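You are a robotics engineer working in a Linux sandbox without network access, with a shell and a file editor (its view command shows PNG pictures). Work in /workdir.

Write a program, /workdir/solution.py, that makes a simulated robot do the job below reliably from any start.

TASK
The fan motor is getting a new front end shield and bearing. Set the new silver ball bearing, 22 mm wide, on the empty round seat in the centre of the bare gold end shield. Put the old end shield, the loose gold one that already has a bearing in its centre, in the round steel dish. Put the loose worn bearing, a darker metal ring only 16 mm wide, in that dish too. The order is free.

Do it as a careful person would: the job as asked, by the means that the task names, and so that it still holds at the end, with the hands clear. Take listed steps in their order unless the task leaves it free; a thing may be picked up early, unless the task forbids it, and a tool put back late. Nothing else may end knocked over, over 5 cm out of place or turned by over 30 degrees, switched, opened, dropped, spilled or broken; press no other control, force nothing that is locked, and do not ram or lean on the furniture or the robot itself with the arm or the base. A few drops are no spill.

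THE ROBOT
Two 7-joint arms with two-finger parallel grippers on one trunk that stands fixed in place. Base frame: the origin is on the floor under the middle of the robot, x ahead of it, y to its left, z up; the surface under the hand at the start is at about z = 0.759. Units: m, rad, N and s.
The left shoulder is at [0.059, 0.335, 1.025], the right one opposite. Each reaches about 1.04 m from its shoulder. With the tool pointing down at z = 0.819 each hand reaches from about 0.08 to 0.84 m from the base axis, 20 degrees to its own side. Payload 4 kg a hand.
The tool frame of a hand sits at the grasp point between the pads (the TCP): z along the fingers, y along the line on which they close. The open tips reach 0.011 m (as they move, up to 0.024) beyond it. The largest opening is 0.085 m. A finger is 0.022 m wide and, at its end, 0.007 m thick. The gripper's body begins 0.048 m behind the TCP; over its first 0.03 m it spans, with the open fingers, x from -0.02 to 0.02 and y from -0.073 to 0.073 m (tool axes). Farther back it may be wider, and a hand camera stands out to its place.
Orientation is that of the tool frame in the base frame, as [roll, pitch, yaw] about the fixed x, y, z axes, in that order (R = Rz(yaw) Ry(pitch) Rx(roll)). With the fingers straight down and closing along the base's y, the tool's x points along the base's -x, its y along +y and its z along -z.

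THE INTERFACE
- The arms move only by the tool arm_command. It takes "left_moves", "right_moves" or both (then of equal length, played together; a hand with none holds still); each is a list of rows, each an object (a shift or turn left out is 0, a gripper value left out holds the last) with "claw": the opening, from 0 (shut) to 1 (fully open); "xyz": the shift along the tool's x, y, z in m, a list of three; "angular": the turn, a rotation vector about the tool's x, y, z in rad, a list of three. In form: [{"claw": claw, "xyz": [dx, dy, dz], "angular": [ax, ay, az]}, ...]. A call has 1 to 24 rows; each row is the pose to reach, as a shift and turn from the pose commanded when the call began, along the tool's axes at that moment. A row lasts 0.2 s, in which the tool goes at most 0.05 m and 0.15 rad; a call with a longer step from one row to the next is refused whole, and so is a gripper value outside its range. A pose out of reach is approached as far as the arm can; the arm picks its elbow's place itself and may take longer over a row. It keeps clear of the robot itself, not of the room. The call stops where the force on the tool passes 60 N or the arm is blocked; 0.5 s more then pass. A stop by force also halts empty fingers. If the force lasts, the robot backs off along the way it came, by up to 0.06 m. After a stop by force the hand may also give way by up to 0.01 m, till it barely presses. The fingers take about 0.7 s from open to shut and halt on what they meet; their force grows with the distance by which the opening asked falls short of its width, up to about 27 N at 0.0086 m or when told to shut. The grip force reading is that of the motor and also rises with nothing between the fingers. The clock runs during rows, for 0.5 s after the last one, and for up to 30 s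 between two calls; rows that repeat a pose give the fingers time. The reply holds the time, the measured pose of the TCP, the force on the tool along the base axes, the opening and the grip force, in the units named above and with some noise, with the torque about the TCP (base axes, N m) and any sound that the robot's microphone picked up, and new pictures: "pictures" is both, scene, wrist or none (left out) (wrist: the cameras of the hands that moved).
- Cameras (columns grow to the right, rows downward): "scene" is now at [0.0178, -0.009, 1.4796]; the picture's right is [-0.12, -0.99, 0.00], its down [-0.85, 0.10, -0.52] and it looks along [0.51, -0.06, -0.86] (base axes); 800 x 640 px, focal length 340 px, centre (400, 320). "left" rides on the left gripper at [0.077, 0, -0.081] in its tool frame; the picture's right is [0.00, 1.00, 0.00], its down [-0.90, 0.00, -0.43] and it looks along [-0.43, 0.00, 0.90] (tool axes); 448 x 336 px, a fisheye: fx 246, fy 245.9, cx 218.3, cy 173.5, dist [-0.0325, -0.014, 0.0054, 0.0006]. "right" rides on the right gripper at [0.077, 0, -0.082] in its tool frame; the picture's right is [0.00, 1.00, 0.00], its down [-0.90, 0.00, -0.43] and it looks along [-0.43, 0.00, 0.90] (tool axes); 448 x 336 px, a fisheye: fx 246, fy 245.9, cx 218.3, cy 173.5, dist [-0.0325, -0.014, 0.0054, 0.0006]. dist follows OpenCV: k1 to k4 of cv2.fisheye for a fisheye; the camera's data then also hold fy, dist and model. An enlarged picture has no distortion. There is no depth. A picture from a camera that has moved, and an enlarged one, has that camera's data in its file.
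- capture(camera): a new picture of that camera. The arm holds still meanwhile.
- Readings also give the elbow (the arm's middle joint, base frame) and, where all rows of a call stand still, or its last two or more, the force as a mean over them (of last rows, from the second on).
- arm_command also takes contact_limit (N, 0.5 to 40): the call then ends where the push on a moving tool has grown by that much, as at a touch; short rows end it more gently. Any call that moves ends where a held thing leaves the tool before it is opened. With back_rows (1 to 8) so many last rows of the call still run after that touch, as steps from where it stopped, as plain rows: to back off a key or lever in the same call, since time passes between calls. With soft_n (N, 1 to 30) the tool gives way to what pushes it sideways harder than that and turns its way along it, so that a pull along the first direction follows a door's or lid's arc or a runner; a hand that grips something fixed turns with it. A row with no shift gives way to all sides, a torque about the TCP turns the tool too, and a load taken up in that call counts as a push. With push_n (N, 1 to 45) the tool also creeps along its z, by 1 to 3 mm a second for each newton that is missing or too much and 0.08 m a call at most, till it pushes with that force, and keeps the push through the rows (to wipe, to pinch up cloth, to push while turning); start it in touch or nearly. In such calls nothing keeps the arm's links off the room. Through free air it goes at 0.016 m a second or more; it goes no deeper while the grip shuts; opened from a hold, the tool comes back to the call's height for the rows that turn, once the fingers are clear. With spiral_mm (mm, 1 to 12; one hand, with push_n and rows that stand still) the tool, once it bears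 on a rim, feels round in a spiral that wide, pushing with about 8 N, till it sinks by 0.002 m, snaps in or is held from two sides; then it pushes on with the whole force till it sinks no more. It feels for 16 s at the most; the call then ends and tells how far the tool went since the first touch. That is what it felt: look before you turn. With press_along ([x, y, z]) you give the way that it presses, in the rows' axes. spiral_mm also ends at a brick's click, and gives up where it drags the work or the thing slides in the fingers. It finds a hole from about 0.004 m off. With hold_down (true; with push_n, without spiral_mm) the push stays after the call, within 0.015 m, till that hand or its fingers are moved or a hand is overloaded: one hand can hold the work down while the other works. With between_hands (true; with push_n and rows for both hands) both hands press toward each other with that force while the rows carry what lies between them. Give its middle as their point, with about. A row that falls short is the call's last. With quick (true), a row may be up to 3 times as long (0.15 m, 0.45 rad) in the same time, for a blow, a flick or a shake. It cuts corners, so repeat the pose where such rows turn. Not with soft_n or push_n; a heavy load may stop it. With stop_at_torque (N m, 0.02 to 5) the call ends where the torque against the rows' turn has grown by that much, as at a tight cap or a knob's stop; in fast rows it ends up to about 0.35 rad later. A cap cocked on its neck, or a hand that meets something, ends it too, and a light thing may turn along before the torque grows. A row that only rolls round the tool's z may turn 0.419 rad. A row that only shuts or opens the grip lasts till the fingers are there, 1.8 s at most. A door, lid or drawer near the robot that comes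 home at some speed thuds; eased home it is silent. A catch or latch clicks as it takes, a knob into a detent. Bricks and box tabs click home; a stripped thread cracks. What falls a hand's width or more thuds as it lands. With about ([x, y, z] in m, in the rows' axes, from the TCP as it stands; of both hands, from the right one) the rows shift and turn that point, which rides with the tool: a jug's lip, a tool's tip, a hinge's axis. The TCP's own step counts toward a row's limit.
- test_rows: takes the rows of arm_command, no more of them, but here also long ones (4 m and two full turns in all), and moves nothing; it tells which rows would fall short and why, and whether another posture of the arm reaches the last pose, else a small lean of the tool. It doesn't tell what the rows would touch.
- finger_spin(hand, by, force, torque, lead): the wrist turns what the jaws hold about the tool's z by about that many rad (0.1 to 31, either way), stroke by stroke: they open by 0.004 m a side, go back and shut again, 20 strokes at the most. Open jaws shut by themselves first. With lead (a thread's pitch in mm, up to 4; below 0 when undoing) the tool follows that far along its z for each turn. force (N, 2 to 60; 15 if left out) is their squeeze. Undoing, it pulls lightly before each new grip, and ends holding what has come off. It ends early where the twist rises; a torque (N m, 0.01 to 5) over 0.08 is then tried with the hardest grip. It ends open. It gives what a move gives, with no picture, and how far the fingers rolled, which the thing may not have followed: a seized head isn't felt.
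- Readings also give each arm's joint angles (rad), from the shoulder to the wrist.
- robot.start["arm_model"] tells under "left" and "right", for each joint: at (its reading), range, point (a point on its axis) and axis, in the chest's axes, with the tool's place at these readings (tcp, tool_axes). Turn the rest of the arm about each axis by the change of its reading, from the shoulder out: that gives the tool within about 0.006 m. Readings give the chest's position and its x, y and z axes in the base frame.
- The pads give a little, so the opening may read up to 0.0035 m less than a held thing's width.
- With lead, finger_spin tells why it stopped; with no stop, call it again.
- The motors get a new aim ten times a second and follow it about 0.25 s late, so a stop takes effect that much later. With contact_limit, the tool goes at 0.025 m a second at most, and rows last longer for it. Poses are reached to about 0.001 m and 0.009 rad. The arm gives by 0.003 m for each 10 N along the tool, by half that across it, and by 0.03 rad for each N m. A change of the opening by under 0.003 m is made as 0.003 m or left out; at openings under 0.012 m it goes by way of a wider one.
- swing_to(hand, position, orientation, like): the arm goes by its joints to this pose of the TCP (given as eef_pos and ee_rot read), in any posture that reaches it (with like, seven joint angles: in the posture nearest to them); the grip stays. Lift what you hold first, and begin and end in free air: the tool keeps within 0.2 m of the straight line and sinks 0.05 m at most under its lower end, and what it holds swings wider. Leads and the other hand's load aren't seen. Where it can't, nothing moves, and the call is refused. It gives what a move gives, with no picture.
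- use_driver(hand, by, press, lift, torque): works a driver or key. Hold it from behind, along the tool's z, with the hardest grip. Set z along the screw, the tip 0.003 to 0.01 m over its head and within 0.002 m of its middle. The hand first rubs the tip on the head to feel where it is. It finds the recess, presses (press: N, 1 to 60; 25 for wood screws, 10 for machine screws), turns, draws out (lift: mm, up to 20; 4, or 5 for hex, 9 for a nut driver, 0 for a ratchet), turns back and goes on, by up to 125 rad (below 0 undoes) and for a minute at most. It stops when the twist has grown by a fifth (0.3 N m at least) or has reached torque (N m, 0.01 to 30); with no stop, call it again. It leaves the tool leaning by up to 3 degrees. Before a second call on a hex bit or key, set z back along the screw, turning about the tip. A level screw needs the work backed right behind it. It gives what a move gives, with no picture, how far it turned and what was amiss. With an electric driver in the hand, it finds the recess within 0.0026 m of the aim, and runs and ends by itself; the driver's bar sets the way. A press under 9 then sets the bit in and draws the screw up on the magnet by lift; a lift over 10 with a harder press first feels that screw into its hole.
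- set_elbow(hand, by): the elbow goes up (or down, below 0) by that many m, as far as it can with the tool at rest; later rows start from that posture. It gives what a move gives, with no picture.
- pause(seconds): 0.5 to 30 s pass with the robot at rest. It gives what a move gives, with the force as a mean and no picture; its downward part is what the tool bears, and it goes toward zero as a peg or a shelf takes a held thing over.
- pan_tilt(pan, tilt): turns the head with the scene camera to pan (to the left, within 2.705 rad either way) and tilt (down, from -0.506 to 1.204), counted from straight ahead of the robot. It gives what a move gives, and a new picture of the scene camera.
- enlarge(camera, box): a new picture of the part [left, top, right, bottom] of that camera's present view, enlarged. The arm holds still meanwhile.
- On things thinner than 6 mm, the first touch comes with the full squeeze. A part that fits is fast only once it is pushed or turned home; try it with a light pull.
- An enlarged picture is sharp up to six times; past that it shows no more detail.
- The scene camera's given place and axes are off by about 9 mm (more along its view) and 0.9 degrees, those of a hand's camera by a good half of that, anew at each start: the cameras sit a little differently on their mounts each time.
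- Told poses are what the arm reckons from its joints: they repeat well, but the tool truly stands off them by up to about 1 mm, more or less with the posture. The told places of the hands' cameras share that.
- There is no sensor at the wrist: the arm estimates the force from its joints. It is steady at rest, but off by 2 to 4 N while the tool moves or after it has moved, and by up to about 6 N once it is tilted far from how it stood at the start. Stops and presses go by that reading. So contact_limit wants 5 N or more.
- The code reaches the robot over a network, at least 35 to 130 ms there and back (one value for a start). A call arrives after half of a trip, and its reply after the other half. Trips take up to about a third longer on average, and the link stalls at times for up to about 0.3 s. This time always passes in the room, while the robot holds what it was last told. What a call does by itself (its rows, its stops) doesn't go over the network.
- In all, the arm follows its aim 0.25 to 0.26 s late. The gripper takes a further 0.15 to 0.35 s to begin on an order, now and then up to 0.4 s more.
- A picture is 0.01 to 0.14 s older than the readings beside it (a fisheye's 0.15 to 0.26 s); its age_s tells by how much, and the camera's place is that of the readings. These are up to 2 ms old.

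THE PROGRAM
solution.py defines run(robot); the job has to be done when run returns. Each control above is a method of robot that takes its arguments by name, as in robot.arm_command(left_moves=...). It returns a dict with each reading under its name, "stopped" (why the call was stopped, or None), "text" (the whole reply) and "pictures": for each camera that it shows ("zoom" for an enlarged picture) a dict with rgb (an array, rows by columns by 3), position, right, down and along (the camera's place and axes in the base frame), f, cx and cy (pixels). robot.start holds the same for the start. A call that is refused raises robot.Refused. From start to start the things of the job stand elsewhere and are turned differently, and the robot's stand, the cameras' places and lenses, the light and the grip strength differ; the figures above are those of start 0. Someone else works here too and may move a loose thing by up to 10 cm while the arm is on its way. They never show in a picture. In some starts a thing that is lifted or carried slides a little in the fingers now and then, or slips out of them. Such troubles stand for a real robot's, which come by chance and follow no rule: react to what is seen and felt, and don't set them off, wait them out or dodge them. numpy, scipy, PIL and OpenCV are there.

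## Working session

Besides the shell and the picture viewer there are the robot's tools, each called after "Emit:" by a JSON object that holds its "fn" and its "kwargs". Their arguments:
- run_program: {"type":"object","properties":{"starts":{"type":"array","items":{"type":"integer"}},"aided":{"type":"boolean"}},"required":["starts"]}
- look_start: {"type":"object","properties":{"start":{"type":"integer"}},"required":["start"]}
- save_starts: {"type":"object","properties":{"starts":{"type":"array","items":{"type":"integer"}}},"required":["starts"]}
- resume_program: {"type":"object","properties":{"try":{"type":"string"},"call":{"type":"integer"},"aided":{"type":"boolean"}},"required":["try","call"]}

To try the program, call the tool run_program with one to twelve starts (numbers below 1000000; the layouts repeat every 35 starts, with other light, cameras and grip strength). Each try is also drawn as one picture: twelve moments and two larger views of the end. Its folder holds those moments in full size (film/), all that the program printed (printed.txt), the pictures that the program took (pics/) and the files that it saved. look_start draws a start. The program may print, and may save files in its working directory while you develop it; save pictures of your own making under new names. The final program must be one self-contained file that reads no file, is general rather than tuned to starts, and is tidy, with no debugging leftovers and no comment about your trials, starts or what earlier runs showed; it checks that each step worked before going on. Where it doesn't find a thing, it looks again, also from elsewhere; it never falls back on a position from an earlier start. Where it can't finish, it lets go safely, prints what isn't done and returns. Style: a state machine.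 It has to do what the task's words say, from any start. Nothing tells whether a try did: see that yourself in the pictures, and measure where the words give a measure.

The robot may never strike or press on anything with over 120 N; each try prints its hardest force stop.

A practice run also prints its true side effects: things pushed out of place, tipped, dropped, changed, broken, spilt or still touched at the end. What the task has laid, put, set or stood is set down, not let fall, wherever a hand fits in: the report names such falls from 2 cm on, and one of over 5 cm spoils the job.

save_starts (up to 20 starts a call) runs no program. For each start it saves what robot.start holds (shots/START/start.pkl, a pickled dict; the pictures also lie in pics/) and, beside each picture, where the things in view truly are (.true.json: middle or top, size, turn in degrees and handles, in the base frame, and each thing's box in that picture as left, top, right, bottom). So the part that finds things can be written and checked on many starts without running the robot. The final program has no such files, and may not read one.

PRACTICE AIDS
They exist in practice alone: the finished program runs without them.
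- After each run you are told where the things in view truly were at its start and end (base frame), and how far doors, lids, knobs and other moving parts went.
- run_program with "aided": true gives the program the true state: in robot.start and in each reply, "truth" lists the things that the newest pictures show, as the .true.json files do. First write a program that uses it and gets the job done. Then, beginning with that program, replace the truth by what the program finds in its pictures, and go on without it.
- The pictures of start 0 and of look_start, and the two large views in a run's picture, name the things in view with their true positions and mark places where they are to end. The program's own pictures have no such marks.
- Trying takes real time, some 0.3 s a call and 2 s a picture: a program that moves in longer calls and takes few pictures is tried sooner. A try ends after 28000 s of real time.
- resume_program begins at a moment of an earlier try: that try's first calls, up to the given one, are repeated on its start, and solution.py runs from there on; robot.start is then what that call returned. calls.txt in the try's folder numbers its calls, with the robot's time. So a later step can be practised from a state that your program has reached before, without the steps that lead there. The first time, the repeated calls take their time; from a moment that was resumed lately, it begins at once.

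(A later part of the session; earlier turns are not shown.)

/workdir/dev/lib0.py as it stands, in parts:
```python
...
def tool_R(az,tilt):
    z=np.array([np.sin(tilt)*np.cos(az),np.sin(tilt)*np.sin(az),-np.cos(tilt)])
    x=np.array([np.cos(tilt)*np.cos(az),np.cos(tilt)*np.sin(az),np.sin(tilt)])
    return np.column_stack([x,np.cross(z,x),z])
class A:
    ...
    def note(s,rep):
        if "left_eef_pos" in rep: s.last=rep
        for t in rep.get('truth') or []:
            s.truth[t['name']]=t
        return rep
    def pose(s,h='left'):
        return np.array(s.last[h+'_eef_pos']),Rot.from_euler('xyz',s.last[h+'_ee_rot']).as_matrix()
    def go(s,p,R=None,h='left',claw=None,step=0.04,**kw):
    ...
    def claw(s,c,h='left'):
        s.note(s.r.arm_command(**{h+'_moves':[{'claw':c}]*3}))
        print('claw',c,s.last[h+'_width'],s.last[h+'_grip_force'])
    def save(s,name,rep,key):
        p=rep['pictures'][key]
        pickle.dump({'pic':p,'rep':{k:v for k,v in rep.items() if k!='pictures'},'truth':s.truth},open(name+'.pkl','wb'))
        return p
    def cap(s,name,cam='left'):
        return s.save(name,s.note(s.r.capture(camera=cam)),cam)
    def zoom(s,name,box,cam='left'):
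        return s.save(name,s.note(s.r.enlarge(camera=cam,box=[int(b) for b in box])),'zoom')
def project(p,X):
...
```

Emit:
{"fn": "run_program", "kwargs": {"starts": [0], "aided": true}}

```text
start 0: the program ran to its end; ended at 116 s after 66 calls; force stops 0; side effects: none; picture: runs/006_start0/film.png
truly, at the start (base frame, m): worn bearing middle [0.727, 0.192, 0.763], turned -90.0 degrees; steel parts dish middle [0.615, -0.12, 0.781], turned -90.0 degrees; front end shield middle [0.74, 0.101, 0.772], turned -38.0 degrees; dish top [0.615, -0.12, 0.774], turned -90.0 degrees; new ball bearing middle [0.572, 0.2, 0.763], turned -58.0 degrees; bearing seat top [0.582, 0.099, 0.767], turned -152.0 degrees; bare end shield middle [0.582, 0.099, 0.772], turned -152.0 degrees; left front guard clip middle [0.748, 0.292, 0.838], turned to 90.0 degrees (shut 0.0, open 90.0); motor cover middle [0.814, 0.236, 0.865], turned -3.0 degrees; plain yoke clamp middle [0.668, -0.021, 0.763], turned 22.0 degrees; motor cowl middle [0.851, 0.205, 0.815], turned -95.0 degrees; right front guard clip middle [0.854, 0.122, 0.815], turned to 90.0 degrees (shut 0.0, open 90.0)
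truly, at the end (base frame, m): worn bearing middle [0.727, 0.192, 0.763], turned -90.0 degrees; steel parts dish middle [0.615, -0.12, 0.781], turned -90.0 degrees; front end shield middle [0.74, 0.101, 0.772], turned -38.0 degrees; dish top [0.615, -0.12, 0.774], turned -90.0 degrees; new ball bearing middle [0.572, 0.2, 0.763], turned -58.0 degrees; bearing seat top [0.582, 0.099, 0.767], turned -152.0 degrees; plain yoke clamp middle [0.668, -0.021, 0.763], turned 22.0 degrees; cross-head screwdriver middle [0.805, -0.172, 0.771], turned 43.0 degrees; steel-bushed yoke clamp middle [0.732, -0.254, 0.763], turned -40.0 degrees; green motor lead middle [0.816, -0.104, 0.768]; bare end shield middle [0.582, 0.099, 0.772], turned -152.0 degrees; base cap middle [0.826, -0.221, 0.764], turned -90.0 degrees; rotor shaft middle [0.875, -0.047, 0.797], turned to 0.0 degrees (shut 0.0, open 360.0); wound stator middle [0.875, -0.044, 0.797], turned -91.0 degrees; fan capacitor middle [0.875, -0.234, 0.769], turned -22.0 degrees; neon mains tester middle [0.842, -0.282, 0.767], turned -177.0 degrees
truly, parts that move: left front guard clip turns from 0 (shut) to 90 (open) degrees: 90 at the start, 90 to 90 on the way, 90 at the end; right front guard clip turns from 0 (shut) to 90 (open) degrees: 90 at the start, 90 to 90 on the way, 90 at the end; meter switch turns from 0 (shut) to 90 (open) degrees: 0 at the start, 0 to 0 on the way, 0 at the end; rotor shaft turns from 0 (shut) to 360 (open) degrees: 0 at the start, 0 to 0 on the way, 0 at the end
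1.338] F [-1.4, 1.4, 1.2] w 0.0221
TOUCH 30 0.26 0.0224 [0.6297, 0.2803, 0.7858] [-1.1, 1.0, 0.7]
left go [0.63 0.28 0.85] err [-0.0002 -0.0002  0.0001] [ 0.005  0.    -0.003] None q [0.035, 0.595, -0.072, 1.927, 0.358, 0.105, -0.333] elbow [0.2949, 0.327, 1.3739] F [-2.1, 0.6, 3.4] w 0.0221
claw 0 0.0 19.7
left go [0.6299 0.28   0.86  ] err [-0.0004  0.      0.0003] [ 0.004 -0.001  0.005] None q [-0.066, 0.81, -0.298, 1.286, 0.248, 1.082, 0.169] elbow [0.3621, 0.356, 1.316] F [0.5, 0.2, 1.1] w 0.0
left go [0.582 0.099 0.86 ] err [ 0.0014 -0.0001 -0.0003] [0.002 0.    0.   ] None q [0.271, 0.808, -0.278, 1.286, 0.229, 1.079, -0.15] elbow [0.3529, 0.2541, 1.317] F [-0.4, -0.6, 0.2] w 0.0
left go [0.582 0.099 0.81 ] err [-0.0001 -0.0006  0.0006] [-0.002 -0.     0.   ] None q [0.276, 0.869, -0.262, 1.337, 0.241, 0.965, -0.162] elbow [0.37, 0.2481, 1.2979] F [0.2, -3.0, -0.1] w 0.0
left go [0.582 0.099 0.775] err [ 0.     -0.0002  0.0167] [-0.002 -0.     0.   ] stopped in row 12 (left hand): the force on the tool changed by as much as was asked; the commanded pose now lies on the row's line, as far along as the tool got q [0.279, 0.895, -0.255, 1.351, 0.246, 0.925, -0.166] elbow [0.3758, 0.245, 1.289] F [-0.7, 0.1, 1.9] w 0.0
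TOUCH bearing seat 0.0 [0.5821, 0.0988, 0.7917] [-0.3, 0.3, 1.6]
left go [0.5821 0.0988 0.86  ] err [-0.0004  0.0006 -0.0003] [ 0.002 -0.007 -0.007] None q [0.244, 0.817, -0.335, 1.285, 0.278, 1.091, 0.07] elbow [0.3579, 0.2619, 1.3142] F [0.1, -0.7, 0.1] w 0.0
left go [ 0.615 -0.12   0.86 ] err [-0.0004 -0.0011  0.0017] [-0.002  0.009 -0.002] None q [0.648, 1.255, -0.276, 0.288, 0.26, 1.6, -0.04] elbow [0.3818, 0.0942, 1.157] F [-0.7, -0.7, 1.2] w 0.0
left go [ 0.615 -0.12   0.81 ] err [-0.0002  0.0002  0.0004] [-0.    -0.005  0.   ] None q [0.637, 1.288, -0.271, 0.377, 0.258, 1.494, -0.049] elbow [0.3882, 0.0949, 1.144] F [1.4, -0.3, 2.5] w 0.0
left go [ 0.615 -0.12   0.775] err [0.0004 0.0004 0.0227] [-0.    -0.003  0.   ] stopped in row 10 (left hand): the force on the tool changed by as much as was asked; the commanded pose now lies on the row's line, as far along as the tool got q [0.634, 1.297, -0.267, 0.398, 0.258, 1.464, -0.052] elbow [0.389, 0.0949, 1.14] F [-1.2, 0.7, 1.2] w 0.0
TOUCH dish 0.0 [0.6154, -0.1198, 0.7977] [-1.5, 0.3, 0.8]
left go [ 0.615 -0.12   0.86 ] err [-0.0004  0.0009 -0.0001] [-0.002  0.003  0.007] None q [0.646, 1.257, -0.265, 0.29, 0.25, 1.604, -0.028] elbow [0.382, 0.094, 1.1571] F [-1.8, 0.1, 0.3] w 0.0
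```

```bash
cd /workdir; d=$(ls -d runs/*_start0 | tail -1); echo $d; grep -v '^left go' $d/printed.txt | grep -v '^claw' | grep -v '^right_' ; grep '^left go' $d/printed.txt | sed -n '1,6p;40,70p' | cut -c1-230
```

```text
runs/006_start0
right go [ 0.3  -0.4   1.05] err [ 0.      0.0002 -0.0004] [-0.004 -0.002 -0.001] None q [0.935, -0.304, 0.937, 1.988, 0.246, 1.344, 3.065] elbow [-0.0048, -0.4321, 1.428] F [-0.8, 0.9, 0.9] w 0.0851
t: 14.8
left_eef_pos: [0.4196, 0.2197, 1.0005]
left_ee_rot: [-3.138, -0.344, -0.304]
left_ft_force: [0.9, -1.4, 1.0]
left_wrist_torque: [0.24, 0.33, -0.06]
left_width: 0.0851
left_grip_force: 0.0
left_joint angles: [-0.29, 0.012, -0.583, 2.073, 0.009, 0.716, 0.007]
left_elbow: [0.0591, 0.337, 1.446]
chest position: [-0.0, -0.0001, 1.0249]
chest axes: [[1.0, 0.0, 0.0], [0.0, 1.0, 0.0], [0.0, 0.0, 1.0]]
head pan, tilt: [-0.122, 1.03]
TOUCH 0 1.0 0.0851 [0.6306, 0.2803, 0.7709] [-0.5, -0.8, 0.8]
TOUCH 0 0.85 0.0723 [0.6302, 0.2796, 0.7755] [-1.7, 0.2, 2.2]
TOUCH 0 0.6 0.0512 [0.6301, 0.28, 0.7807] [-1.9, -0.4, 1.3]
TOUCH 0 0.4 0.0344 [0.6298, 0.2799, 0.7831] [-1.0, -1.0, 2.6]
TOUCH 0 0.26 0.0224 [0.6301, 0.2803, 0.7839] [-1.8, -0.8, 2.1]
TOUCH 0 0.19 0.0163 [0.6303, 0.2802, 0.7841] [0.0, -0.5, 1.1]
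TOUCH 0 0.0 0.0 [0.63, 0.2799, 0.7839] [-0.3, -1.2, 0.6]
TOUCH 15 0.85 0.0723 [0.6303, 0.2795, 0.7775] [-0.9, -0.2, 1.8]
TOUCH 15 0.26 0.0221 [0.6298, 0.2797, 0.7858] [-1.5, -0.1, 2.8]
TOUCH 30 0.85 0.0728 [0.6305, 0.2799, 0.7784] [-0.3, 1.5, 4.0]
TOUCH 30 0.26 0.0224 [0.6297, 0.2803, 0.7858] [-1.1, 1.0, 0.7]
TOUCH bearing seat 0.0 [0.5821, 0.0988, 0.7917] [-0.3, 0.3, 1.6]
TOUCH dish 0.0 [0.6154, -0.1198, 0.7977] [-1.5, 0.3, 0.8]
left go [0.33   0.2536 1.05  ] err [-0.0003 -0.0006 -0.0006] [ 0.    -0.002 -0.001] None q [-0.325, -0.044, -0.565, 1.885, -0.023, 1.293, 2.906] elbow [0.0369, 0.3289, 1.445] F [0.3, 0.4, 1.9] w 0.0851
left go [0.63 0.28 0.85] err [ 0.001   0.0003 -0.0001] [-0.009 -0.002 -0.004] None q [-0.099, 0.834, -0.349, 1.288, 0.284, 1.068, -0.183] elbow [0.3679, 0.3669, 1.309] F [-0.2, 0.3, 1.1] w 0.0851
left go [0.63 0.28 0.8 ] err [ 0.0001 -0.0007 -0.0004] [0.004 0.005 0.005] None q [-0.082, 0.894, -0.321, 1.346, 0.311, 0.948, -0.202] elbow [0.3849, 0.362, 1.2901] F [0.9, -0.1, 0.6] w 0.0851
left go [0.63 0.28 0.76] err [0.0003 0.0003 0.0109] [ 0.002  0.001 -0.004] stopped in row 19 (left hand): the force on the tool changed by as much as was asked; the commanded pose now lies on the row's line, as far along as the to
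left go [0.63 0.28 0.8 ] err [ 0.      0.     -0.0005] [ 0.002 -0.    -0.004] None q [-0.079, 0.895, -0.312, 1.339, 0.302, 0.955, -0.202] elbow [0.3858, 0.3609, 1.2892] F [-1.6, -0.8, 1.0] w 0.0723
left go [0.63 0.28 0.76] err [ 0.0001 -0.0004  0.0155] [ 0.002 -0.002  0.006] stopped in row 16 (left hand): the force on the tool changed by as much as was asked; the commanded pose now lies on the row's line, as far along as the
```

```bash
cd /workdir; cat > dev/t3.py <<'E'
SH=np.array([0.059,0.335,1.025])
def ext(w): return 0.0241-0.057+np.sqrt(0.057**2-(w/2-0.006)**2)
def need_tilt(p,az,lo,up=0.09):
    for t in np.radians(np.arange(lo,60,1.0)):
        z=tool_R(az,t)[:,2]
        if all(np.linalg.norm(np.array([p[0],p[1],h])-0.3095*z-SH)<0.712 for h in (0.785,0.785+up)): break
    return t
def bear(p): return np.arctan2(p[1]-SH[1],p[0]-SH[0])
def run(robot):
    a=A(robot); cnt=[0]
    def settle(): a.note(robot.pause(seconds=0.5))
    def shot(tag,X,half,cam='left'):
        p0,R=a.pose()
        camp=dict(robot.start['pictures']['left'])
        R0=Rot.from_euler('xyz',robot.start['left_ee_rot']).as_matrix(); M=R@R0.T
        camp['position']=p0+M@(camp['position']-np.array(robot.start['left_eef_pos']))
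        for k in ('right','down','along'): camp[k]=M@camp[k]
        u,v=project(camp,X); w=max(38,246*half/np.linalg.norm(X-camp['position']))
        cnt[0]+=1
        box=[max(0,u-w),max(0,v-w),min(448,u+w),min(336,v+w)]
        return a.zoom('%02d_%s'%(cnt[0],tag),box)
    def where(n): return np.array(a.truth[n]['centre'])
    p=a.pose('right')[0]; a.go([0.32,p[1],1.08],h='right'); a.go([0.30,-0.42,1.05],h='right')
    a.go([0.33,a.pose()[0][1],1.05])
    R=tool_R(0.0,np.radians(15))
    a.note(robot.swing_to(hand='left',position=[0.40,0.42,1.02],orientation=list(Rot.from_matrix(R).as_euler('xyz')),like=[-0.2,0,0,1.9,0,0.9,0]))
    print('swing',a.last['left_joint angles'],a.last['t'])
    rep=a.note(robot.pan_tilt(pan=0.0,tilt=0.82)); p=a.save('00_scene',rep,'scene')
    for k,y in enumerate((0.15,-0.15)):
        q=project(p,np.array([[x,y+dy,0.77] for x in (0.5,0.95) for dy in (-0.22,0.22)]))
        a.zoom('00_scene_z%d'%k,[*q.min(0),*q.max(0)],'scene')
    a.go([0.42,0.15,0.98],tool_R(-0.4,np.radians(20)))
    F=where('front end shield')
    a.go([F[0]-0.11,F[1]-0.03,0.99],tool_R(-0.4,np.radians(28))); settle(); a.cap('00_over')
    a.zoom('00_over_z0',[40,40,244,244]); a.zoom('00_over_z1',[204,40,408,244])
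    # calibration views
    X=where('new ball bearing'); az=bear(X); t=need_tilt(X,az,12)
    for roll,dt,h in ((0,0,0.14),(0.6,0,0.05),(-0.6,0,0.05),(0,0.35,0.05)):
        R=tool_R(az,t+dt)@Rot.from_rotvec([0,0,roll]).as_matrix()
        a.go(X+[0,0,h+0.02],R); p1=a.pose(); settle(); p2=a.pose(); settle(); p3=a.pose()
        print('settle',np.round(p2[0]-p1[0],4),np.round(p3[0]-p2[0],4),np.round(Rot.from_matrix(p1[1].T@p2[1]).as_rotvec(),4),np.round(Rot.from_matrix(p2[1].T@p3[1]).as_rotvec(),4))
        shot('cal',X,0.025)
    for name,width,lo in (('new ball bearing',0.022,12),('worn bearing',0.016,35),('front end shield',0.071,30)):
        tag=name.split()[0]
        for attempt in range(3):
            X=where(name); D=where('steel parts dish'); B=where('bare end shield')
            out=(D-SH)*[1,1,0]; out/=np.linalg.norm(out)
            goal={'new':B,'worn':D+0.038*out,'front':D-0.012*out}[tag]
            az=bear(X)
            if tag=='front':
                y=np.radians(a.truth[name]['yaw']); az=az+(y-az+np.pi/4)%(np.pi/2)-np.pi/4
            t=max(need_tilt(X,az,lo),need_tilt(goal,bear(goal),lo))
            R=tool_R(az,t); print('==',name,X,'az',np.degrees(az),'tilt',np.degrees(t))
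            if tag=='front': grip=np.array([-0.0105,0,ext(width)]); gap=0.005; ahead=0.0015; opening=1.0
            else: grip=np.array([-0.0105,0,ext(width)]); gap=0.001; ahead=0.003 if tag=='worn' else 0.007; opening=(width+0.014)/0.085
            fwd=np.array([np.cos(az),np.sin(az),0])
            tcp=lambda X:np.array([X[0],X[1],0.76+gap])-ahead*fwd-R@grip
            a.go(tcp(X)+[0,0,0.08],R,claw=opening); settle(); shot(tag+'_hover',X,0.07 if tag=='front' else 0.03)
            if np.linalg.norm(where(name)-X)>0.003: print('MOVED at hover',where(name)); a.cap('%02d_moved'%cnt[0]); continue
            a.go(tcp(X)+[0,0,0.03 if tag=='front' else 0.015],R); settle(); shot(tag+'_low',X,0.06 if tag=='front' else 0.025)
            if np.linalg.norm(where(name)-X)>0.003: print('MOVED at low',where(name)); a.go(tcp(X)+[0,0,0.08],R); a.cap('%02d_moved'%cnt[0]); continue
            a.go(tcp(X),R,step=0.004,contact_limit=8); settle()
            shot(tag+'_down',X,0.06 if tag=='front' else 0.025)
            a.claw(0)
            p0,R0=a.pose(); held=R0.T@(np.array([X[0],X[1],0.76])-p0)
            a.go(p0+[0,0,0.06],R,step=0.02); settle(); shot(tag+'_held',a.pose()[0]+R@held+[0,0,0.005],0.06 if tag=='front' else 0.025)
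            print('held',where(name),a.truth[name]['tilt'],a.last['left_width'],a.last['left_grip_force'],'expect',np.round(a.pose()[0]+R@held,4))
            R=tool_R(bear(goal),t); floor=0.767 if tag=='new' else 0.774
            tg=np.array([goal[0],goal[1],floor])-R@held
            a.go(tg+[0,0,0.055],R); settle(); shot(tag+'_above',goal if tag=='new' else D,0.065 if tag=='new' else 0.1)
            print('above',where(name),a.truth[name]['tilt'],a.last['left_width'],where('bare end shield'),where('steel parts dish'))
            if a.last['left_width']<width-0.006: print('LOST'); a.cap('%02d_lost'%cnt[0]); a.go(tg+[0,0,0.15],R,claw=1); settle(); a.cap('%02d_lost2'%cnt[0]); continue
            if np.linalg.norm(where('bare end shield')-B)>0.003 or np.linalg.norm(where('steel parts dish')-D)>0.003:
                print('GOAL MOVED'); D=where('steel parts dish'); B=where('bare end shield'); goal={'new':B,'worn':D+0.038*out,'front':D-0.012*out}[tag]
                tg=np.array([goal[0],goal[1],floor])-R@held; a.go(tg+[0,0,0.055],R)
            a.go(tg+[0,0,0.012],R,step=0.02); settle(); shot(tag+'_near',goal,0.06)
            a.go(tg-[0,0,0.004],R,step=0.003,contact_limit=6)
            print('placed',np.round(a.pose()[0]-tg,4))
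            a.claw(min(1,(width+0.010)/0.085))
            a.go(a.pose()[0]+[0,0,0.08],R,step=0.02); a.claw(1); settle(); shot(tag+'_done',goal if tag=='new' else D,0.065 if tag=='new' else 0.1)
            print('done',where(name),a.truth[name]['tilt'],goal)
            break
    a.go([0.42,0.2,1.0],tool_R(-0.3,0.3))
E
sed -i "s/^        print(h,'go'.*/        print(h,'go',np.round(p,4),'err',np.round((p1-p)*1000,1),np.round(Rot.from_matrix(R.T@R1).as_rotvec(),3),str(s.last['stopped'])[:60],'q',np.round(s.last[h+'_joint angles'],1),'el',np.round(s.last[h+'_elbow'],2),'w',s.last[h+'_width'])/" dev/lib0.py
cat dev/lib0.py dev/t3.py > solution.py
```

```text
(no output)
```

Emit:
{"fn": "run_program", "kwargs": {"starts": [33], "aided": true}}

```text
start 33: the program ran to its end; ended at 147 s after 125 calls; force stops 0; side effects: none; picture: runs/007_start33/film.png
truly, at the start (base frame, m): steel parts dish middle [0.715, -0.22, 0.781], turned -90.0 degrees; front end shield middle [0.84, 0.001, 0.772], turned -38.0 degrees; dish top [0.715, -0.22, 0.774], turned -90.0 degrees; new ball bearing middle [0.673, 0.08, 0.763], turned 133.0 degrees; bearing seat top [0.688, -0.019, 0.767], turned 96.0 degrees; bare end shield middle [0.688, -0.019, 0.772], turned 96.0 degrees; plain yoke clamp middle [0.768, -0.121, 0.763], turned 22.0 degrees; left front guard clip middle [0.848, 0.192, 0.838], turned to 90.0 degrees (shut 0.0, open 90.0); steel-bushed yoke clamp middle [0.832, -0.354, 0.763], turned -40.0 degrees
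truly, at the end (base frame, m): worn bearing middle [0.745, -0.245, 0.777], turned -58.0 degrees; steel parts dish middle [0.715, -0.22, 0.781], turned -90.0 degrees; front end shield middle [0.707, -0.212, 0.786], turned -40.0 degrees; dish top [0.715, -0.22, 0.774], turned -90.0 degrees; new ball bearing middle [0.689, -0.019, 0.771], turned 128.0 degrees; bearing seat top [0.689, -0.019, 0.767], turned 97.0 degrees; bare end shield middle [0.689, -0.019, 0.772], turned 97.0 degrees
truly, parts that move: left front guard clip turns from 0 (shut) to 90 (open) degrees: 90 at the start, 90 to 90 on the way, 90 at the end; right front guard clip turns from 0 (shut) to 90 (open) degrees: 90 at the start, 90 to 90 on the way, 90 at the end; rotor shaft turns from 0 (shut) to 360 (open) degrees: 0 at the start, 0 to 0 on the way, 0 at the end
004  0.004] None q [ 0.3  1.3 -0.3  0.6  0.1  0.8  0.3] el [0.45 0.23 1.15] w 0.0853
claw 0 0.0693 30.1
left go [0.8398 0.0015 0.8438] err [-0.7  0.1 -0. ] [ 0.001 -0.006  0.005] None q [ 0.3  1.2 -0.3  0.6  0.1  0.9  0.3] el [0.44 0.23 1.17] w 0.0693
held [0.84  0.002 0.832] 0 0.0693 29.5 expect [0.8397 0.0015 0.8199]
left go [ 0.7056 -0.2116  0.8528] err [51.3 80.4 -3.1] [ 0.007  0.008 -0.012] stopped in row 5 (left hand): the held thing left the tool;  q [ 0.5  1.1 -0.2  0.7  0.2  0.8  0. ] el [0.4  0.16 1.2 ] w 0.0
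above [ 0.807 -0.076  0.772] 0 0.0 [ 0.689 -0.019  0.772] [ 0.715 -0.22   0.781]
LOST
left go [ 0.7056 -0.2116  0.9478] err [-0.5  0.2 -0.1] [0.002 0.003 0.002] None q [ 0.7  1.1 -0.2  0.5  0.2  1.  -0.1] el [0.36 0.11 1.22] w 0.0853
== front end shield [ 0.807 -0.076  0.772] az -46.0 tilt 32.0
left go [ 0.8063 -0.0753  0.864 ] err [-0.2 -0.9 -1.1] [ 0.    -0.001 -0.003] None q [ 0.3  1.2 -0.4  0.6  0.2  0.8  0.3] el [0.43 0.21 1.18] w 0.0853
left go [ 0.8063 -0.0753  0.814 ] err [-0.  -0.1  0.5] [ 0.001  0.001 -0.003] None q [ 0.3  1.2 -0.3  0.7  0.2  0.7  0.4] el [0.44 0.21 1.16] w 0.0853
left go [ 0.8063 -0.0753  0.784 ] err [ 0.8  0.8 -0. ] [ 0.    -0.002 -0.003] None q [ 0.3  1.3 -0.3  0.7  0.2  0.7  0.4] el [0.44 0.2  1.15] w 0.0853
claw 0 0.0693 29.5
left go [ 0.8068 -0.0749  0.8441] err [-0.1 -0.3  0.4] [ 0.    -0.002 -0.003] None q [ 0.3  1.2 -0.3  0.6  0.1  0.8  0.4] el [0.43 0.21 1.18] w 0.0693
held [ 0.808 -0.075  0.832] 0 0.0693 29.3 expect [ 0.807  -0.0761  0.82  ]
left go [ 0.7055 -0.2112  0.8531] err [-0.2 -0.1 -0.1] [-0.001 -0.002  0.002] None q [ 0.6  1.1 -0.2  0.8  0.2  0.7 -0.1] el [0.37 0.11 1.21] w 0.0693
above [ 0.706 -0.212  0.841] 0 0.0693 [ 0.689 -0.019  0.772] [ 0.715 -0.22   0.781]
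left go [ 0.7055 -0.2112  0.8101] err [ 0.9  0.2 -0.1] [ 0.002  0.008 -0.005] None q [ 0.6  1.2 -0.1  0.8  0.2  0.6 -0.1] el [0.37 0.1  1.19] w 0.0693
left go [ 0.7055 -0.2112  0.7941] err [ 0.4 -0.9  3.9] [-0.003 -0.002  0.004] None q [ 0.6  1.2 -0.1  0.8  0.2  0.6 -0.1] el [0.38 0.1  1.18] w 0.0693
placed [ 0.0004 -0.0009 -0.0001]
claw 0.9529411764705881 0.0815 0.1
left go [ 0.7059 -0.2121  0.8779] err [-1.   0.9 -4.4] [ 0.003 -0.002 -0.004] None q [ 0.7  1.1 -0.1  0.7  0.2  0.8 -0.1] el [0.36 0.11 1.21] w 0.0815
claw 1 0.0853 0.1
done [ 0.707 -0.212  0.786] 0 [ 0.70583883 -0.21224932  0.781     ]
left go [0.42 0.2  1.  ] err [ 0.2 -0.4  1.8] [0.    0.    0.004] None q [ 0.3  0.  -0.1  2.   0.   0.8 -0.1] el [0.08 0.33 1.44] w 0.0853
```

```bash
cd /workdir; d=$(ls -d runs/*_start* | tail -1); echo $d; cat $d/printed.txt | sed 's/^left go//' | cut -c1-170
```

```text
runs/007_start33
right go [ 0.32   -0.2077  1.08  ] err [-0.5 -0.1 -0.8] [-0.001 -0.003  0.002] None q [-0.7 -0.1 -1.1  1.8 -0.1  1.4  2.8] el [ 0.03 -0.31  1.44] w 0.0853
right go [ 0.3  -0.42  1.05] err [ 0.9 -0.3  0.3] [-0.005  0.005 -0.003] None q [ 1.  -0.3  1.   2.   0.3  1.4  3.1] el [-0.   -0.45  1.42] w 0.0853
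 [0.33   0.2245 1.05  ] err [-0.5 -0.4 -0.1] [-0.002 -0.005  0.001] None q [-1.1  0.3 -1.7  1.9  0.3  1.3  2.5] el [0.1  0.42 1.43] w 0.0853
swing [-0.145, -0.035, 0.183, 2.019, -0.094, 0.913, 0.377] 13.1
 [0.42 0.15 0.98] err [-0.2  0.7  1.7] [-0.001 -0.    -0.002] None q [ 0.3  0.1 -0.2  2.1  0.1  0.6 -0.2] el [0.1  0.33 1.44] w 0.0853
 [ 0.73  -0.029  0.99 ] err [1.7 0.2 1. ] [-0.002 -0.004  0.003] None q [ 0.5  0.8 -0.1  0.9  0.2  0.9 -0.2] el [0.34 0.2  1.31] w 0.0853
 [0.673 0.08  0.923] err [ 0.1 -1.6 -1.2] [-0.005  0.004 -0.001] None q [ 0.3  0.8 -0.2  1.1  0.1  1.  -0.1] el [0.35 0.25 1.32] w 0.0853
settle [-0.0001 -0.0002  0.0001] [ 0.      0.     -0.0001] [-0.     0.002  0.   ] [0. 0. 0.]
 [0.673 0.08  0.833] err [-0.2  0.2  0.1] [ 0.001 -0.005 -0.   ] None q [ 0.3  0.9 -0.3  1.2  0.3  0.9  0.4] el [0.38 0.25 1.28] w 0.0853
settle [ 0.     -0.0001  0.0003] [ 0.      0.     -0.0001] [ 0.0002 -0.0001 -0.001 ] [0. 0. 0.]
 [0.673 0.08  0.833] err [-0.9  1.3  0.7] [-0.001  0.001 -0.003] None q [ 0.4  0.9  0.   1.2 -0.   0.8 -0.6] el [0.36 0.21 1.29] w 0.0853
settle [ 0.0001 -0.0001 -0.0002] [0.     0.     0.0001] [0. 0. 0.] [0. 0. 0.]
 [0.673 0.08  0.833] err [-0.1  0.1 -0.3] [ 0.004 -0.004  0.005] None q [ 0.3  0.8 -0.1  1.7  0.2  0.2 -0.2] el [0.34 0.24 1.33] w 0.0853
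settle [ 0.0002  0.     -0.0002] [-0.0001  0.      0.0001] [-0.0004 -0.     -0.0025] [0. 0. 0.]
== new ball bearing [0.673 0.08  0.763] az -22.553573435895867 tilt 12.000000000000002
 [0.6714 0.0806 0.8665] err [ 0.5  0.1 -0.2] [-0.005  0.006 -0.001] None q [ 0.3  0.8 -0.2  1.2  0.1  0.9 -0.1] el [0.36 0.24 1.31] w 0.0357
 [0.6714 0.0806 0.8015] err [-0.1 -0.6  0.7] [-0.001 -0.002  0.   ] None q [ 0.3  0.9 -0.1  1.2  0.2  0.8 -0.1] el [0.38 0.23 1.28] w 0.0357
 [0.6714 0.0806 0.7865] err [ 0.7  0.6 -0.7] [-0.001 -0.003  0.   ] None q [ 0.3  1.  -0.1  1.2  0.2  0.8 -0.1] el [0.39 0.23 1.27] w 0.0357
claw 0 0.022 29.8
 [0.6715 0.0813 0.8465] err [ 0.1 -0.3  0.2] [ 0.002  0.002 -0.002] None q [ 0.3  0.9 -0.1  1.2  0.1  0.9 -0.1] el [0.37 0.24 1.3 ] w 0.022
held [0.673 0.081 0.823] 0 0.022 29.8 expect [0.673  0.0798 0.8197]
 [ 0.6867 -0.0175  0.8485] err [ 0.4 -0.2  0.1] [0.005 0.004 0.004] None q [ 0.4  1.  -0.2  0.9  0.2  1.  -0.1] el [0.38 0.18 1.25] w 0.022
above [ 0.688 -0.019  0.826] 0 0.022 [ 0.688 -0.019  0.772] [ 0.715 -0.22   0.781]
 [ 0.6867 -0.0175  0.8055] err [0.3 0.  0.2] [-0.004  0.005  0.002] None q [ 0.4  1.1 -0.2  0.9  0.2  0.9 -0.1] el [0.39 0.18 1.23] w 0.022
 [ 0.6867 -0.0175  0.7895] err [-0.  -0.7  4.2] [ 0.005  0.002 -0.005] stopped in row 6 (left hand): the force on the tool changed  q [ 0.5  1.1 -0.1  0.9  0.2  0.9 -0.1]
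placed [-0.     -0.0007  0.0002]
claw 0.3764705882352941 0.0316 0.0
 [ 0.6867 -0.0182  0.8736] err [ 0.1  0.6 -0.1] [-0.002 -0.002  0.003] None q [ 0.4  1.  -0.2  0.9  0.1  1.1 -0.1] el [0.38 0.18 1.26] w 0.0316
claw 1 0.0847 0.0
done [ 0.689 -0.019  0.771] 0 [ 0.688 -0.019  0.772]
== worn bearing [0.818 0.076 0.763] az -18.841615507801894 tilt 39.0
 [0.8086 0.0792 0.8663] err [-0.8 -0.4 -0. ] [ 0.002 -0.006  0.003] None q [ 0.3  0.9 -0.1  1.2  0.2  0.3 -0.2] el [0.38 0.25 1.28] w 0.0296
 [0.8086 0.0792 0.8013] err [ 0.5  0.4 -0. ] [-0.002  0.005  0.001] None q [ 0.3  1.  -0.1  1.3  0.2  0.2 -0.2] el [0.4  0.24 1.25] w 0.0299
 [0.8086 0.0792 0.7863] err [-0.2 -0.1 -0.7] [-0.002  0.005  0.001] None q [ 0.3  1.  -0.1  1.3  0.2  0.1 -0.2] el [0.41 0.23 1.24] w 0.0296
claw 0 0.0157 29.6
 [0.8088 0.0791 0.8463] err [-0.3  0.1 -0.5] [ 0.003 -0.002  0.005] None q [ 0.3  0.9 -0.1  1.3  0.2  0.3 -0.2] el [0.39 0.24 1.27] w 0.0157
held [0.818 0.076 0.823] 1 0.0157 29.9 expect [0.8177 0.0758 0.8195]
 [ 0.7365 -0.2384  0.8553] err [1.8 0.1 1.1] [ 0.     0.005 -0.005] None q [ 0.6  1.2 -0.2  0.7  0.2  0.6 -0.1] el [0.37 0.1  1.18] w 0.0157
above [ 0.746 -0.245  0.833] 1 0.0157 [ 0.689 -0.019  0.772] [ 0.715 -0.22   0.781]
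 [ 0.7365 -0.2384  0.8123] err [-0.2 -0.4  1.4] [ 0.004  0.    -0.   ] None q [ 0.7  1.2 -0.1  0.7  0.2  0.5 -0.1] el [0.38 0.09 1.17] w 0.0157
 [ 0.7365 -0.2384  0.7963] err [ 0.4 -0.8  3.9] [ 0.003  0.003 -0.002] None q [ 0.7  1.2 -0.1  0.7  0.2  0.5 -0.1] el [0.38 0.09 1.16] w 0.0157
placed [ 0.0004 -0.0008 -0.0001]
claw 0.3058823529411765 0.0264 0.0
 [ 0.7374 -0.2375  0.8791] err [-1.3 -0.8 -2.7] [ 0.001 -0.006  0.004] None q [ 0.7  1.2 -0.2  0.7  0.2  0.7 -0.1] el [0.37 0.1  1.19] w 0.0264
claw 1 0.0853 0.2
done [ 0.745 -0.245  0.777] 0 [ 0.74401036 -0.24454382  0.781     ]
== front end shield [0.84  0.001 0.772] az -38.0 tilt 29.999999999999996
 [0.8397 0.0012 0.864 ] err [ 1.1 -1.   1.5] [ 0.002  0.001 -0.003] None q [ 0.3  1.2 -0.3  0.6  0.1  0.9  0.3] el [0.44 0.23 1.18] w 0.0853
 [0.8397 0.0012 0.814 ] err [-0.4  0.5  0.1] [ 0.     0.    -0.003] None q [ 0.3  1.2 -0.3  0.6  0.1  0.8  0.3] el [0.44 0.23 1.16] w 0.0853
 [0.8397 0.0012 0.784 ] err [ 0.1  0.5 -0.7] [ 0.001 -0.004  0.004] None q [ 0.3  1.3 -0.3  0.6  0.1  0.8  0.3] el [0.45 0.23 1.15] w 0.0853
claw 0 0.0693 30.1
 [0.8398 0.0015 0.8438] err [-0.7  0.1 -0. ] [ 0.001 -0.006  0.005] None q [ 0.3  1.2 -0.3  0.6  0.1  0.9  0.3] el [0.44 0.23 1.17] w 0.0693
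held [0.84  0.002 0.832] 0 0.0693 29.5 expect [0.8397 0.0015 0.8199]
 [ 0.7056 -0.2116  0.8528] err [51.3 80.4 -3.1] [ 0.007  0.008 -0.012] stopped in row 5 (left hand): the held thing left the tool;  q [ 0.5  1.1 -0.2  0.7  0.2  0.8  0. ]
above [ 0.807 -0.076  0.772] 0 0.0 [ 0.689 -0.019  0.772] [ 0.715 -0.22   0.781]
LOST
 [ 0.7056 -0.2116  0.9478] err [-0.5  0.2 -0.1] [0.002 0.003 0.002] None q [ 0.7  1.1 -0.2  0.5  0.2  1.  -0.1] el [0.36 0.11 1.22] w 0.0853
== front end shield [ 0.807 -0.076  0.772] az -46.0 tilt 32.0
 [ 0.8063 -0.0753  0.864 ] err [-0.2 -0.9 -1.1] [ 0.    -0.001 -0.003] None q [ 0.3  1.2 -0.4  0.6  0.2  0.8  0.3] el [0.43 0.21 1.18] w 0.0853
 [ 0.8063 -0.0753  0.814 ] err [-0.  -0.1  0.5] [ 0.001  0.001 -0.003] None q [ 0.3  1.2 -0.3  0.7  0.2  0.7  0.4] el [0.44 0.21 1.16] w 0.0853
 [ 0.8063 -0.0753  0.784 ] err [ 0.8  0.8 -0. ] [ 0.    -0.002 -0.003] None q [ 0.3  1.3 -0.3  0.7  0.2  0.7  0.4] el [0.44 0.2  1.15] w 0.0853
claw 0 0.0693 29.5
 [ 0.8068 -0.0749  0.8441] err [-0.1 -0.3  0.4] [ 0.    -0.002 -0.003] None q [ 0.3  1.2 -0.3  0.6  0.1  0.8  0.4] el [0.43 0.21 1.18] w 0.0693
held [ 0.808 -0.075  0.832] 0 0.0693 29.3 expect [ 0.807  -0.0761  0.82  ]
 [ 0.7055 -0.2112  0.8531] err [-0.2 -0.1 -0.1] [-0.001 -0.002  0.002] None q [ 0.6  1.1 -0.2  0.8  0.2  0.7 -0.1] el [0.37 0.11 1.21] w 0.0693
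above [ 0.706 -0.212  0.841] 0 0.0693 [ 0.689 -0.019  0.772] [ 0.715 -0.22   0.781]
 [ 0.7055 -0.2112  0.8101] err [ 0.9  0.2 -0.1] [ 0.002  0.008 -0.005] None q [ 0.6  1.2 -0.1  0.8  0.2  0.6 -0.1] el [0.37 0.1  1.19] w 0.0693
 [ 0.7055 -0.2112  0.7941] err [ 0.4 -0.9  3.9] [-0.003 -0.002  0.004] None q [ 0.6  1.2 -0.1  0.8  0.2  0.6 -0.1] el [0.38 0.1  1.18] w 0.0693
placed [ 0.0004 -0.0009 -0.0001]
claw 0.9529411764705881 0.0815 0.1
 [ 0.7059 -0.2121  0.8779] err [-1.   0.9 -4.4] [ 0.003 -0.002 -0.004] None q [ 0.7  1.1 -0.1  0.7  0.2  0.8 -0.1] el [0.36 0.11 1.21] w 0.0815
claw 1 0.0853 0.1
done [ 0.707 -0.212  0.786] 0 [ 0.70583883 -0.21224932  0.781     ]
 [0.42 0.2  1.  ] err [ 0.2 -0.4  1.8] [0.    0.    0.004] None q [ 0.3  0.  -0.1  2.   0.   0.8 -0.1] el [0.08 0.33 1.44] w 0.0853
```

```bash
cd /workdir; cat > dev/mont.py <<'E'
import pickle,cv2,numpy as np,glob,sys,os
def mont(files,out,cols=6,size=266):
    ims=[]
    for f in files:
        im=pickle.load(open(f,'rb'))['pic']['rgb']
        k=size/max(im.shape[:2]); im=cv2.resize(im,None,fx=k,fy=k,interpolation=cv2.INTER_AREA)
        c=np.zeros((size,size,3),np.uint8); c[:im.shape[0],:im.shape[1]]=im[:size,:size]
        cv2.putText(c,f.split('/')[-2].split('_')[1][5:]+' '+os.path.basename(f)[:-4],(3,12),0,0.42,(255,0,0),1); ims.append(c)
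    while len(ims)%cols: ims.append(np.zeros_like(ims[0]))
    cv2.imwrite(out,np.vstack([np.hstack(ims[i:i+cols]) for i in range(0,len(ims),cols)])[:,:,::-1])
if __name__=='__main__':
    mont(sys.argv[2:],'pics/m.png',int(sys.argv[1]),1596//int(sys.argv[1]))
E
python3 dev/mont.py 6 $(ls runs/007_start33/*.pkl | grep -v scene | head -30)
```

```text
(no output)
```

View /workdir/pics/m.png

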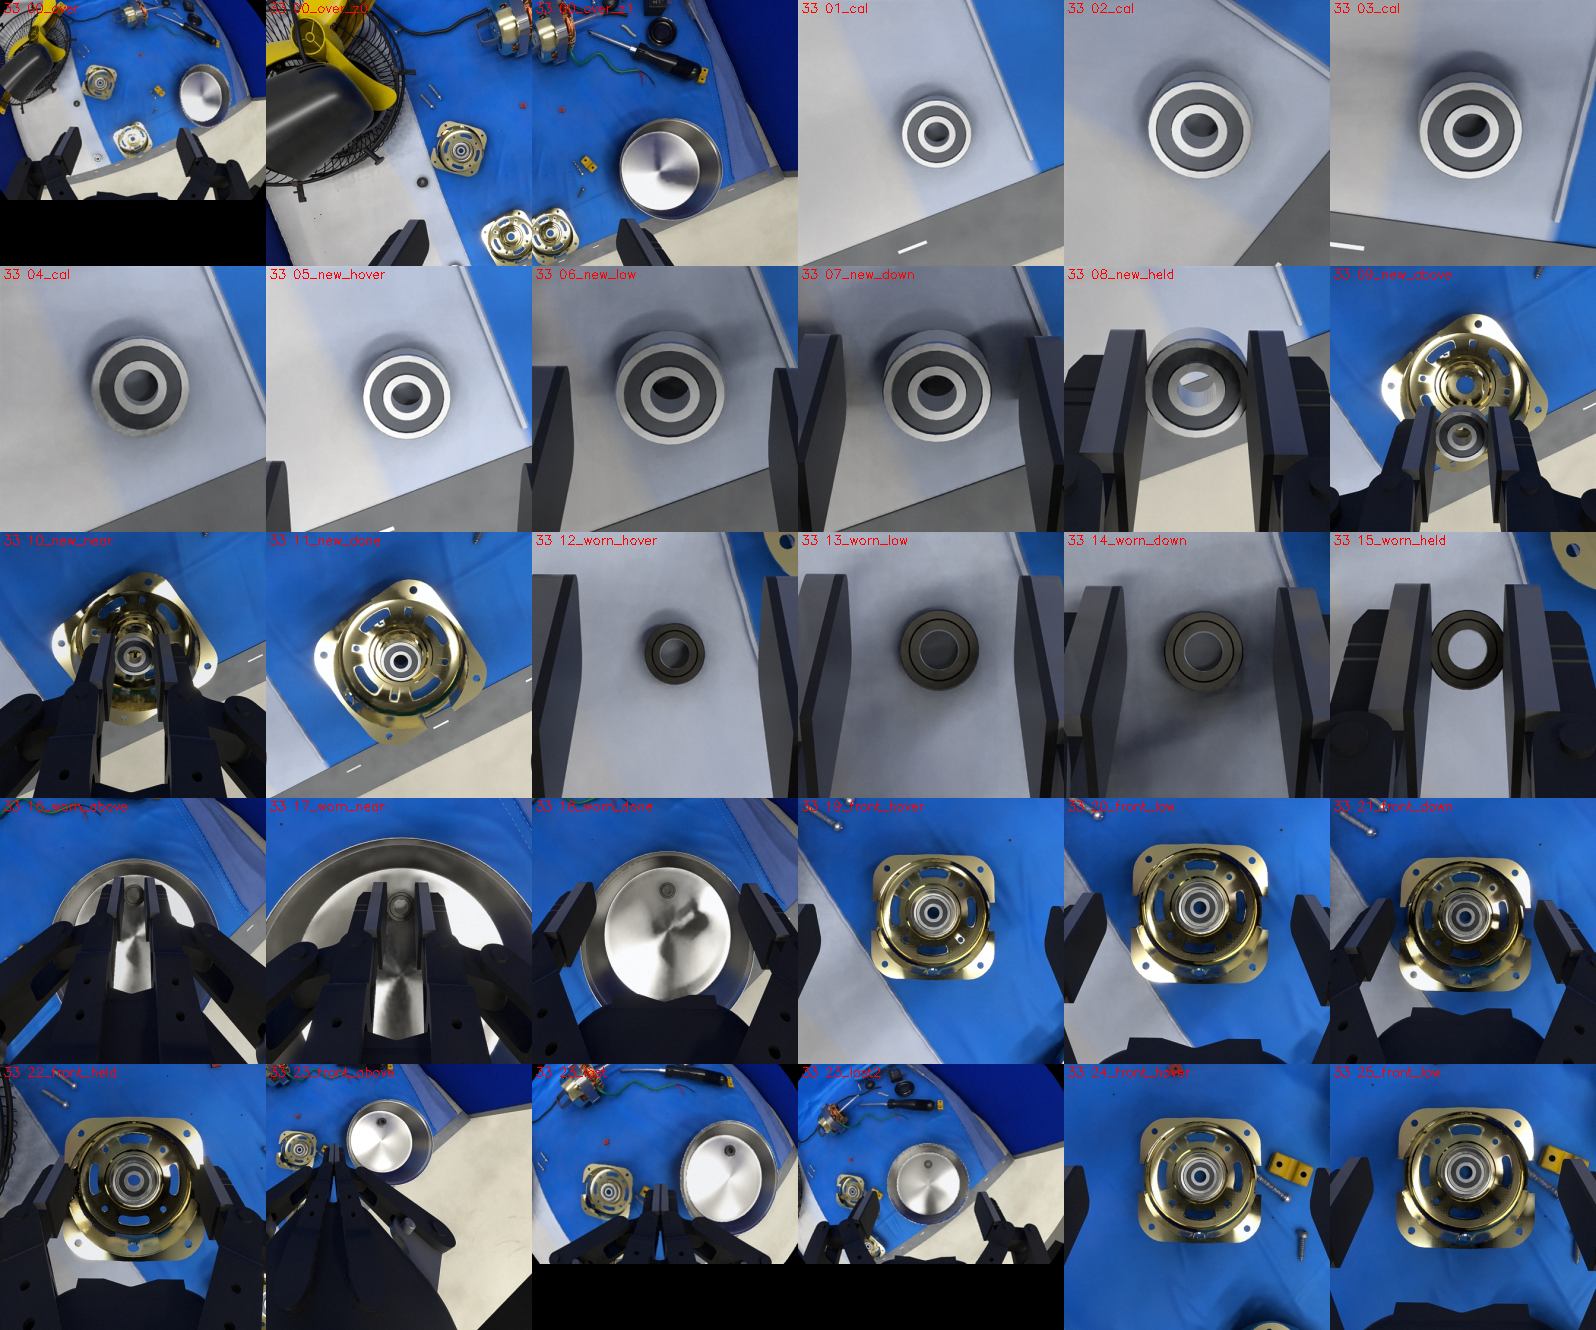

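```bash
cd /workdir; sed -i "s/gap=0.005; ahead=0.0015/gap=0.0085; ahead=0.0015/" dev/t3.py; cat > dev/quiet.py <<'E'
import builtins
_log=open('log.txt','w')
def print(*a,**k):
    builtins.print(*a,file=_log,flush=True)
    if a and isinstance(a[0],str) and a[0].split()[0] in ('MOVED','GOAL','LOST'): builtins.print(*a)
E
cat dev/quiet.py dev/lib0.py dev/t3.py > solution.py
```

```text
(no output)
```

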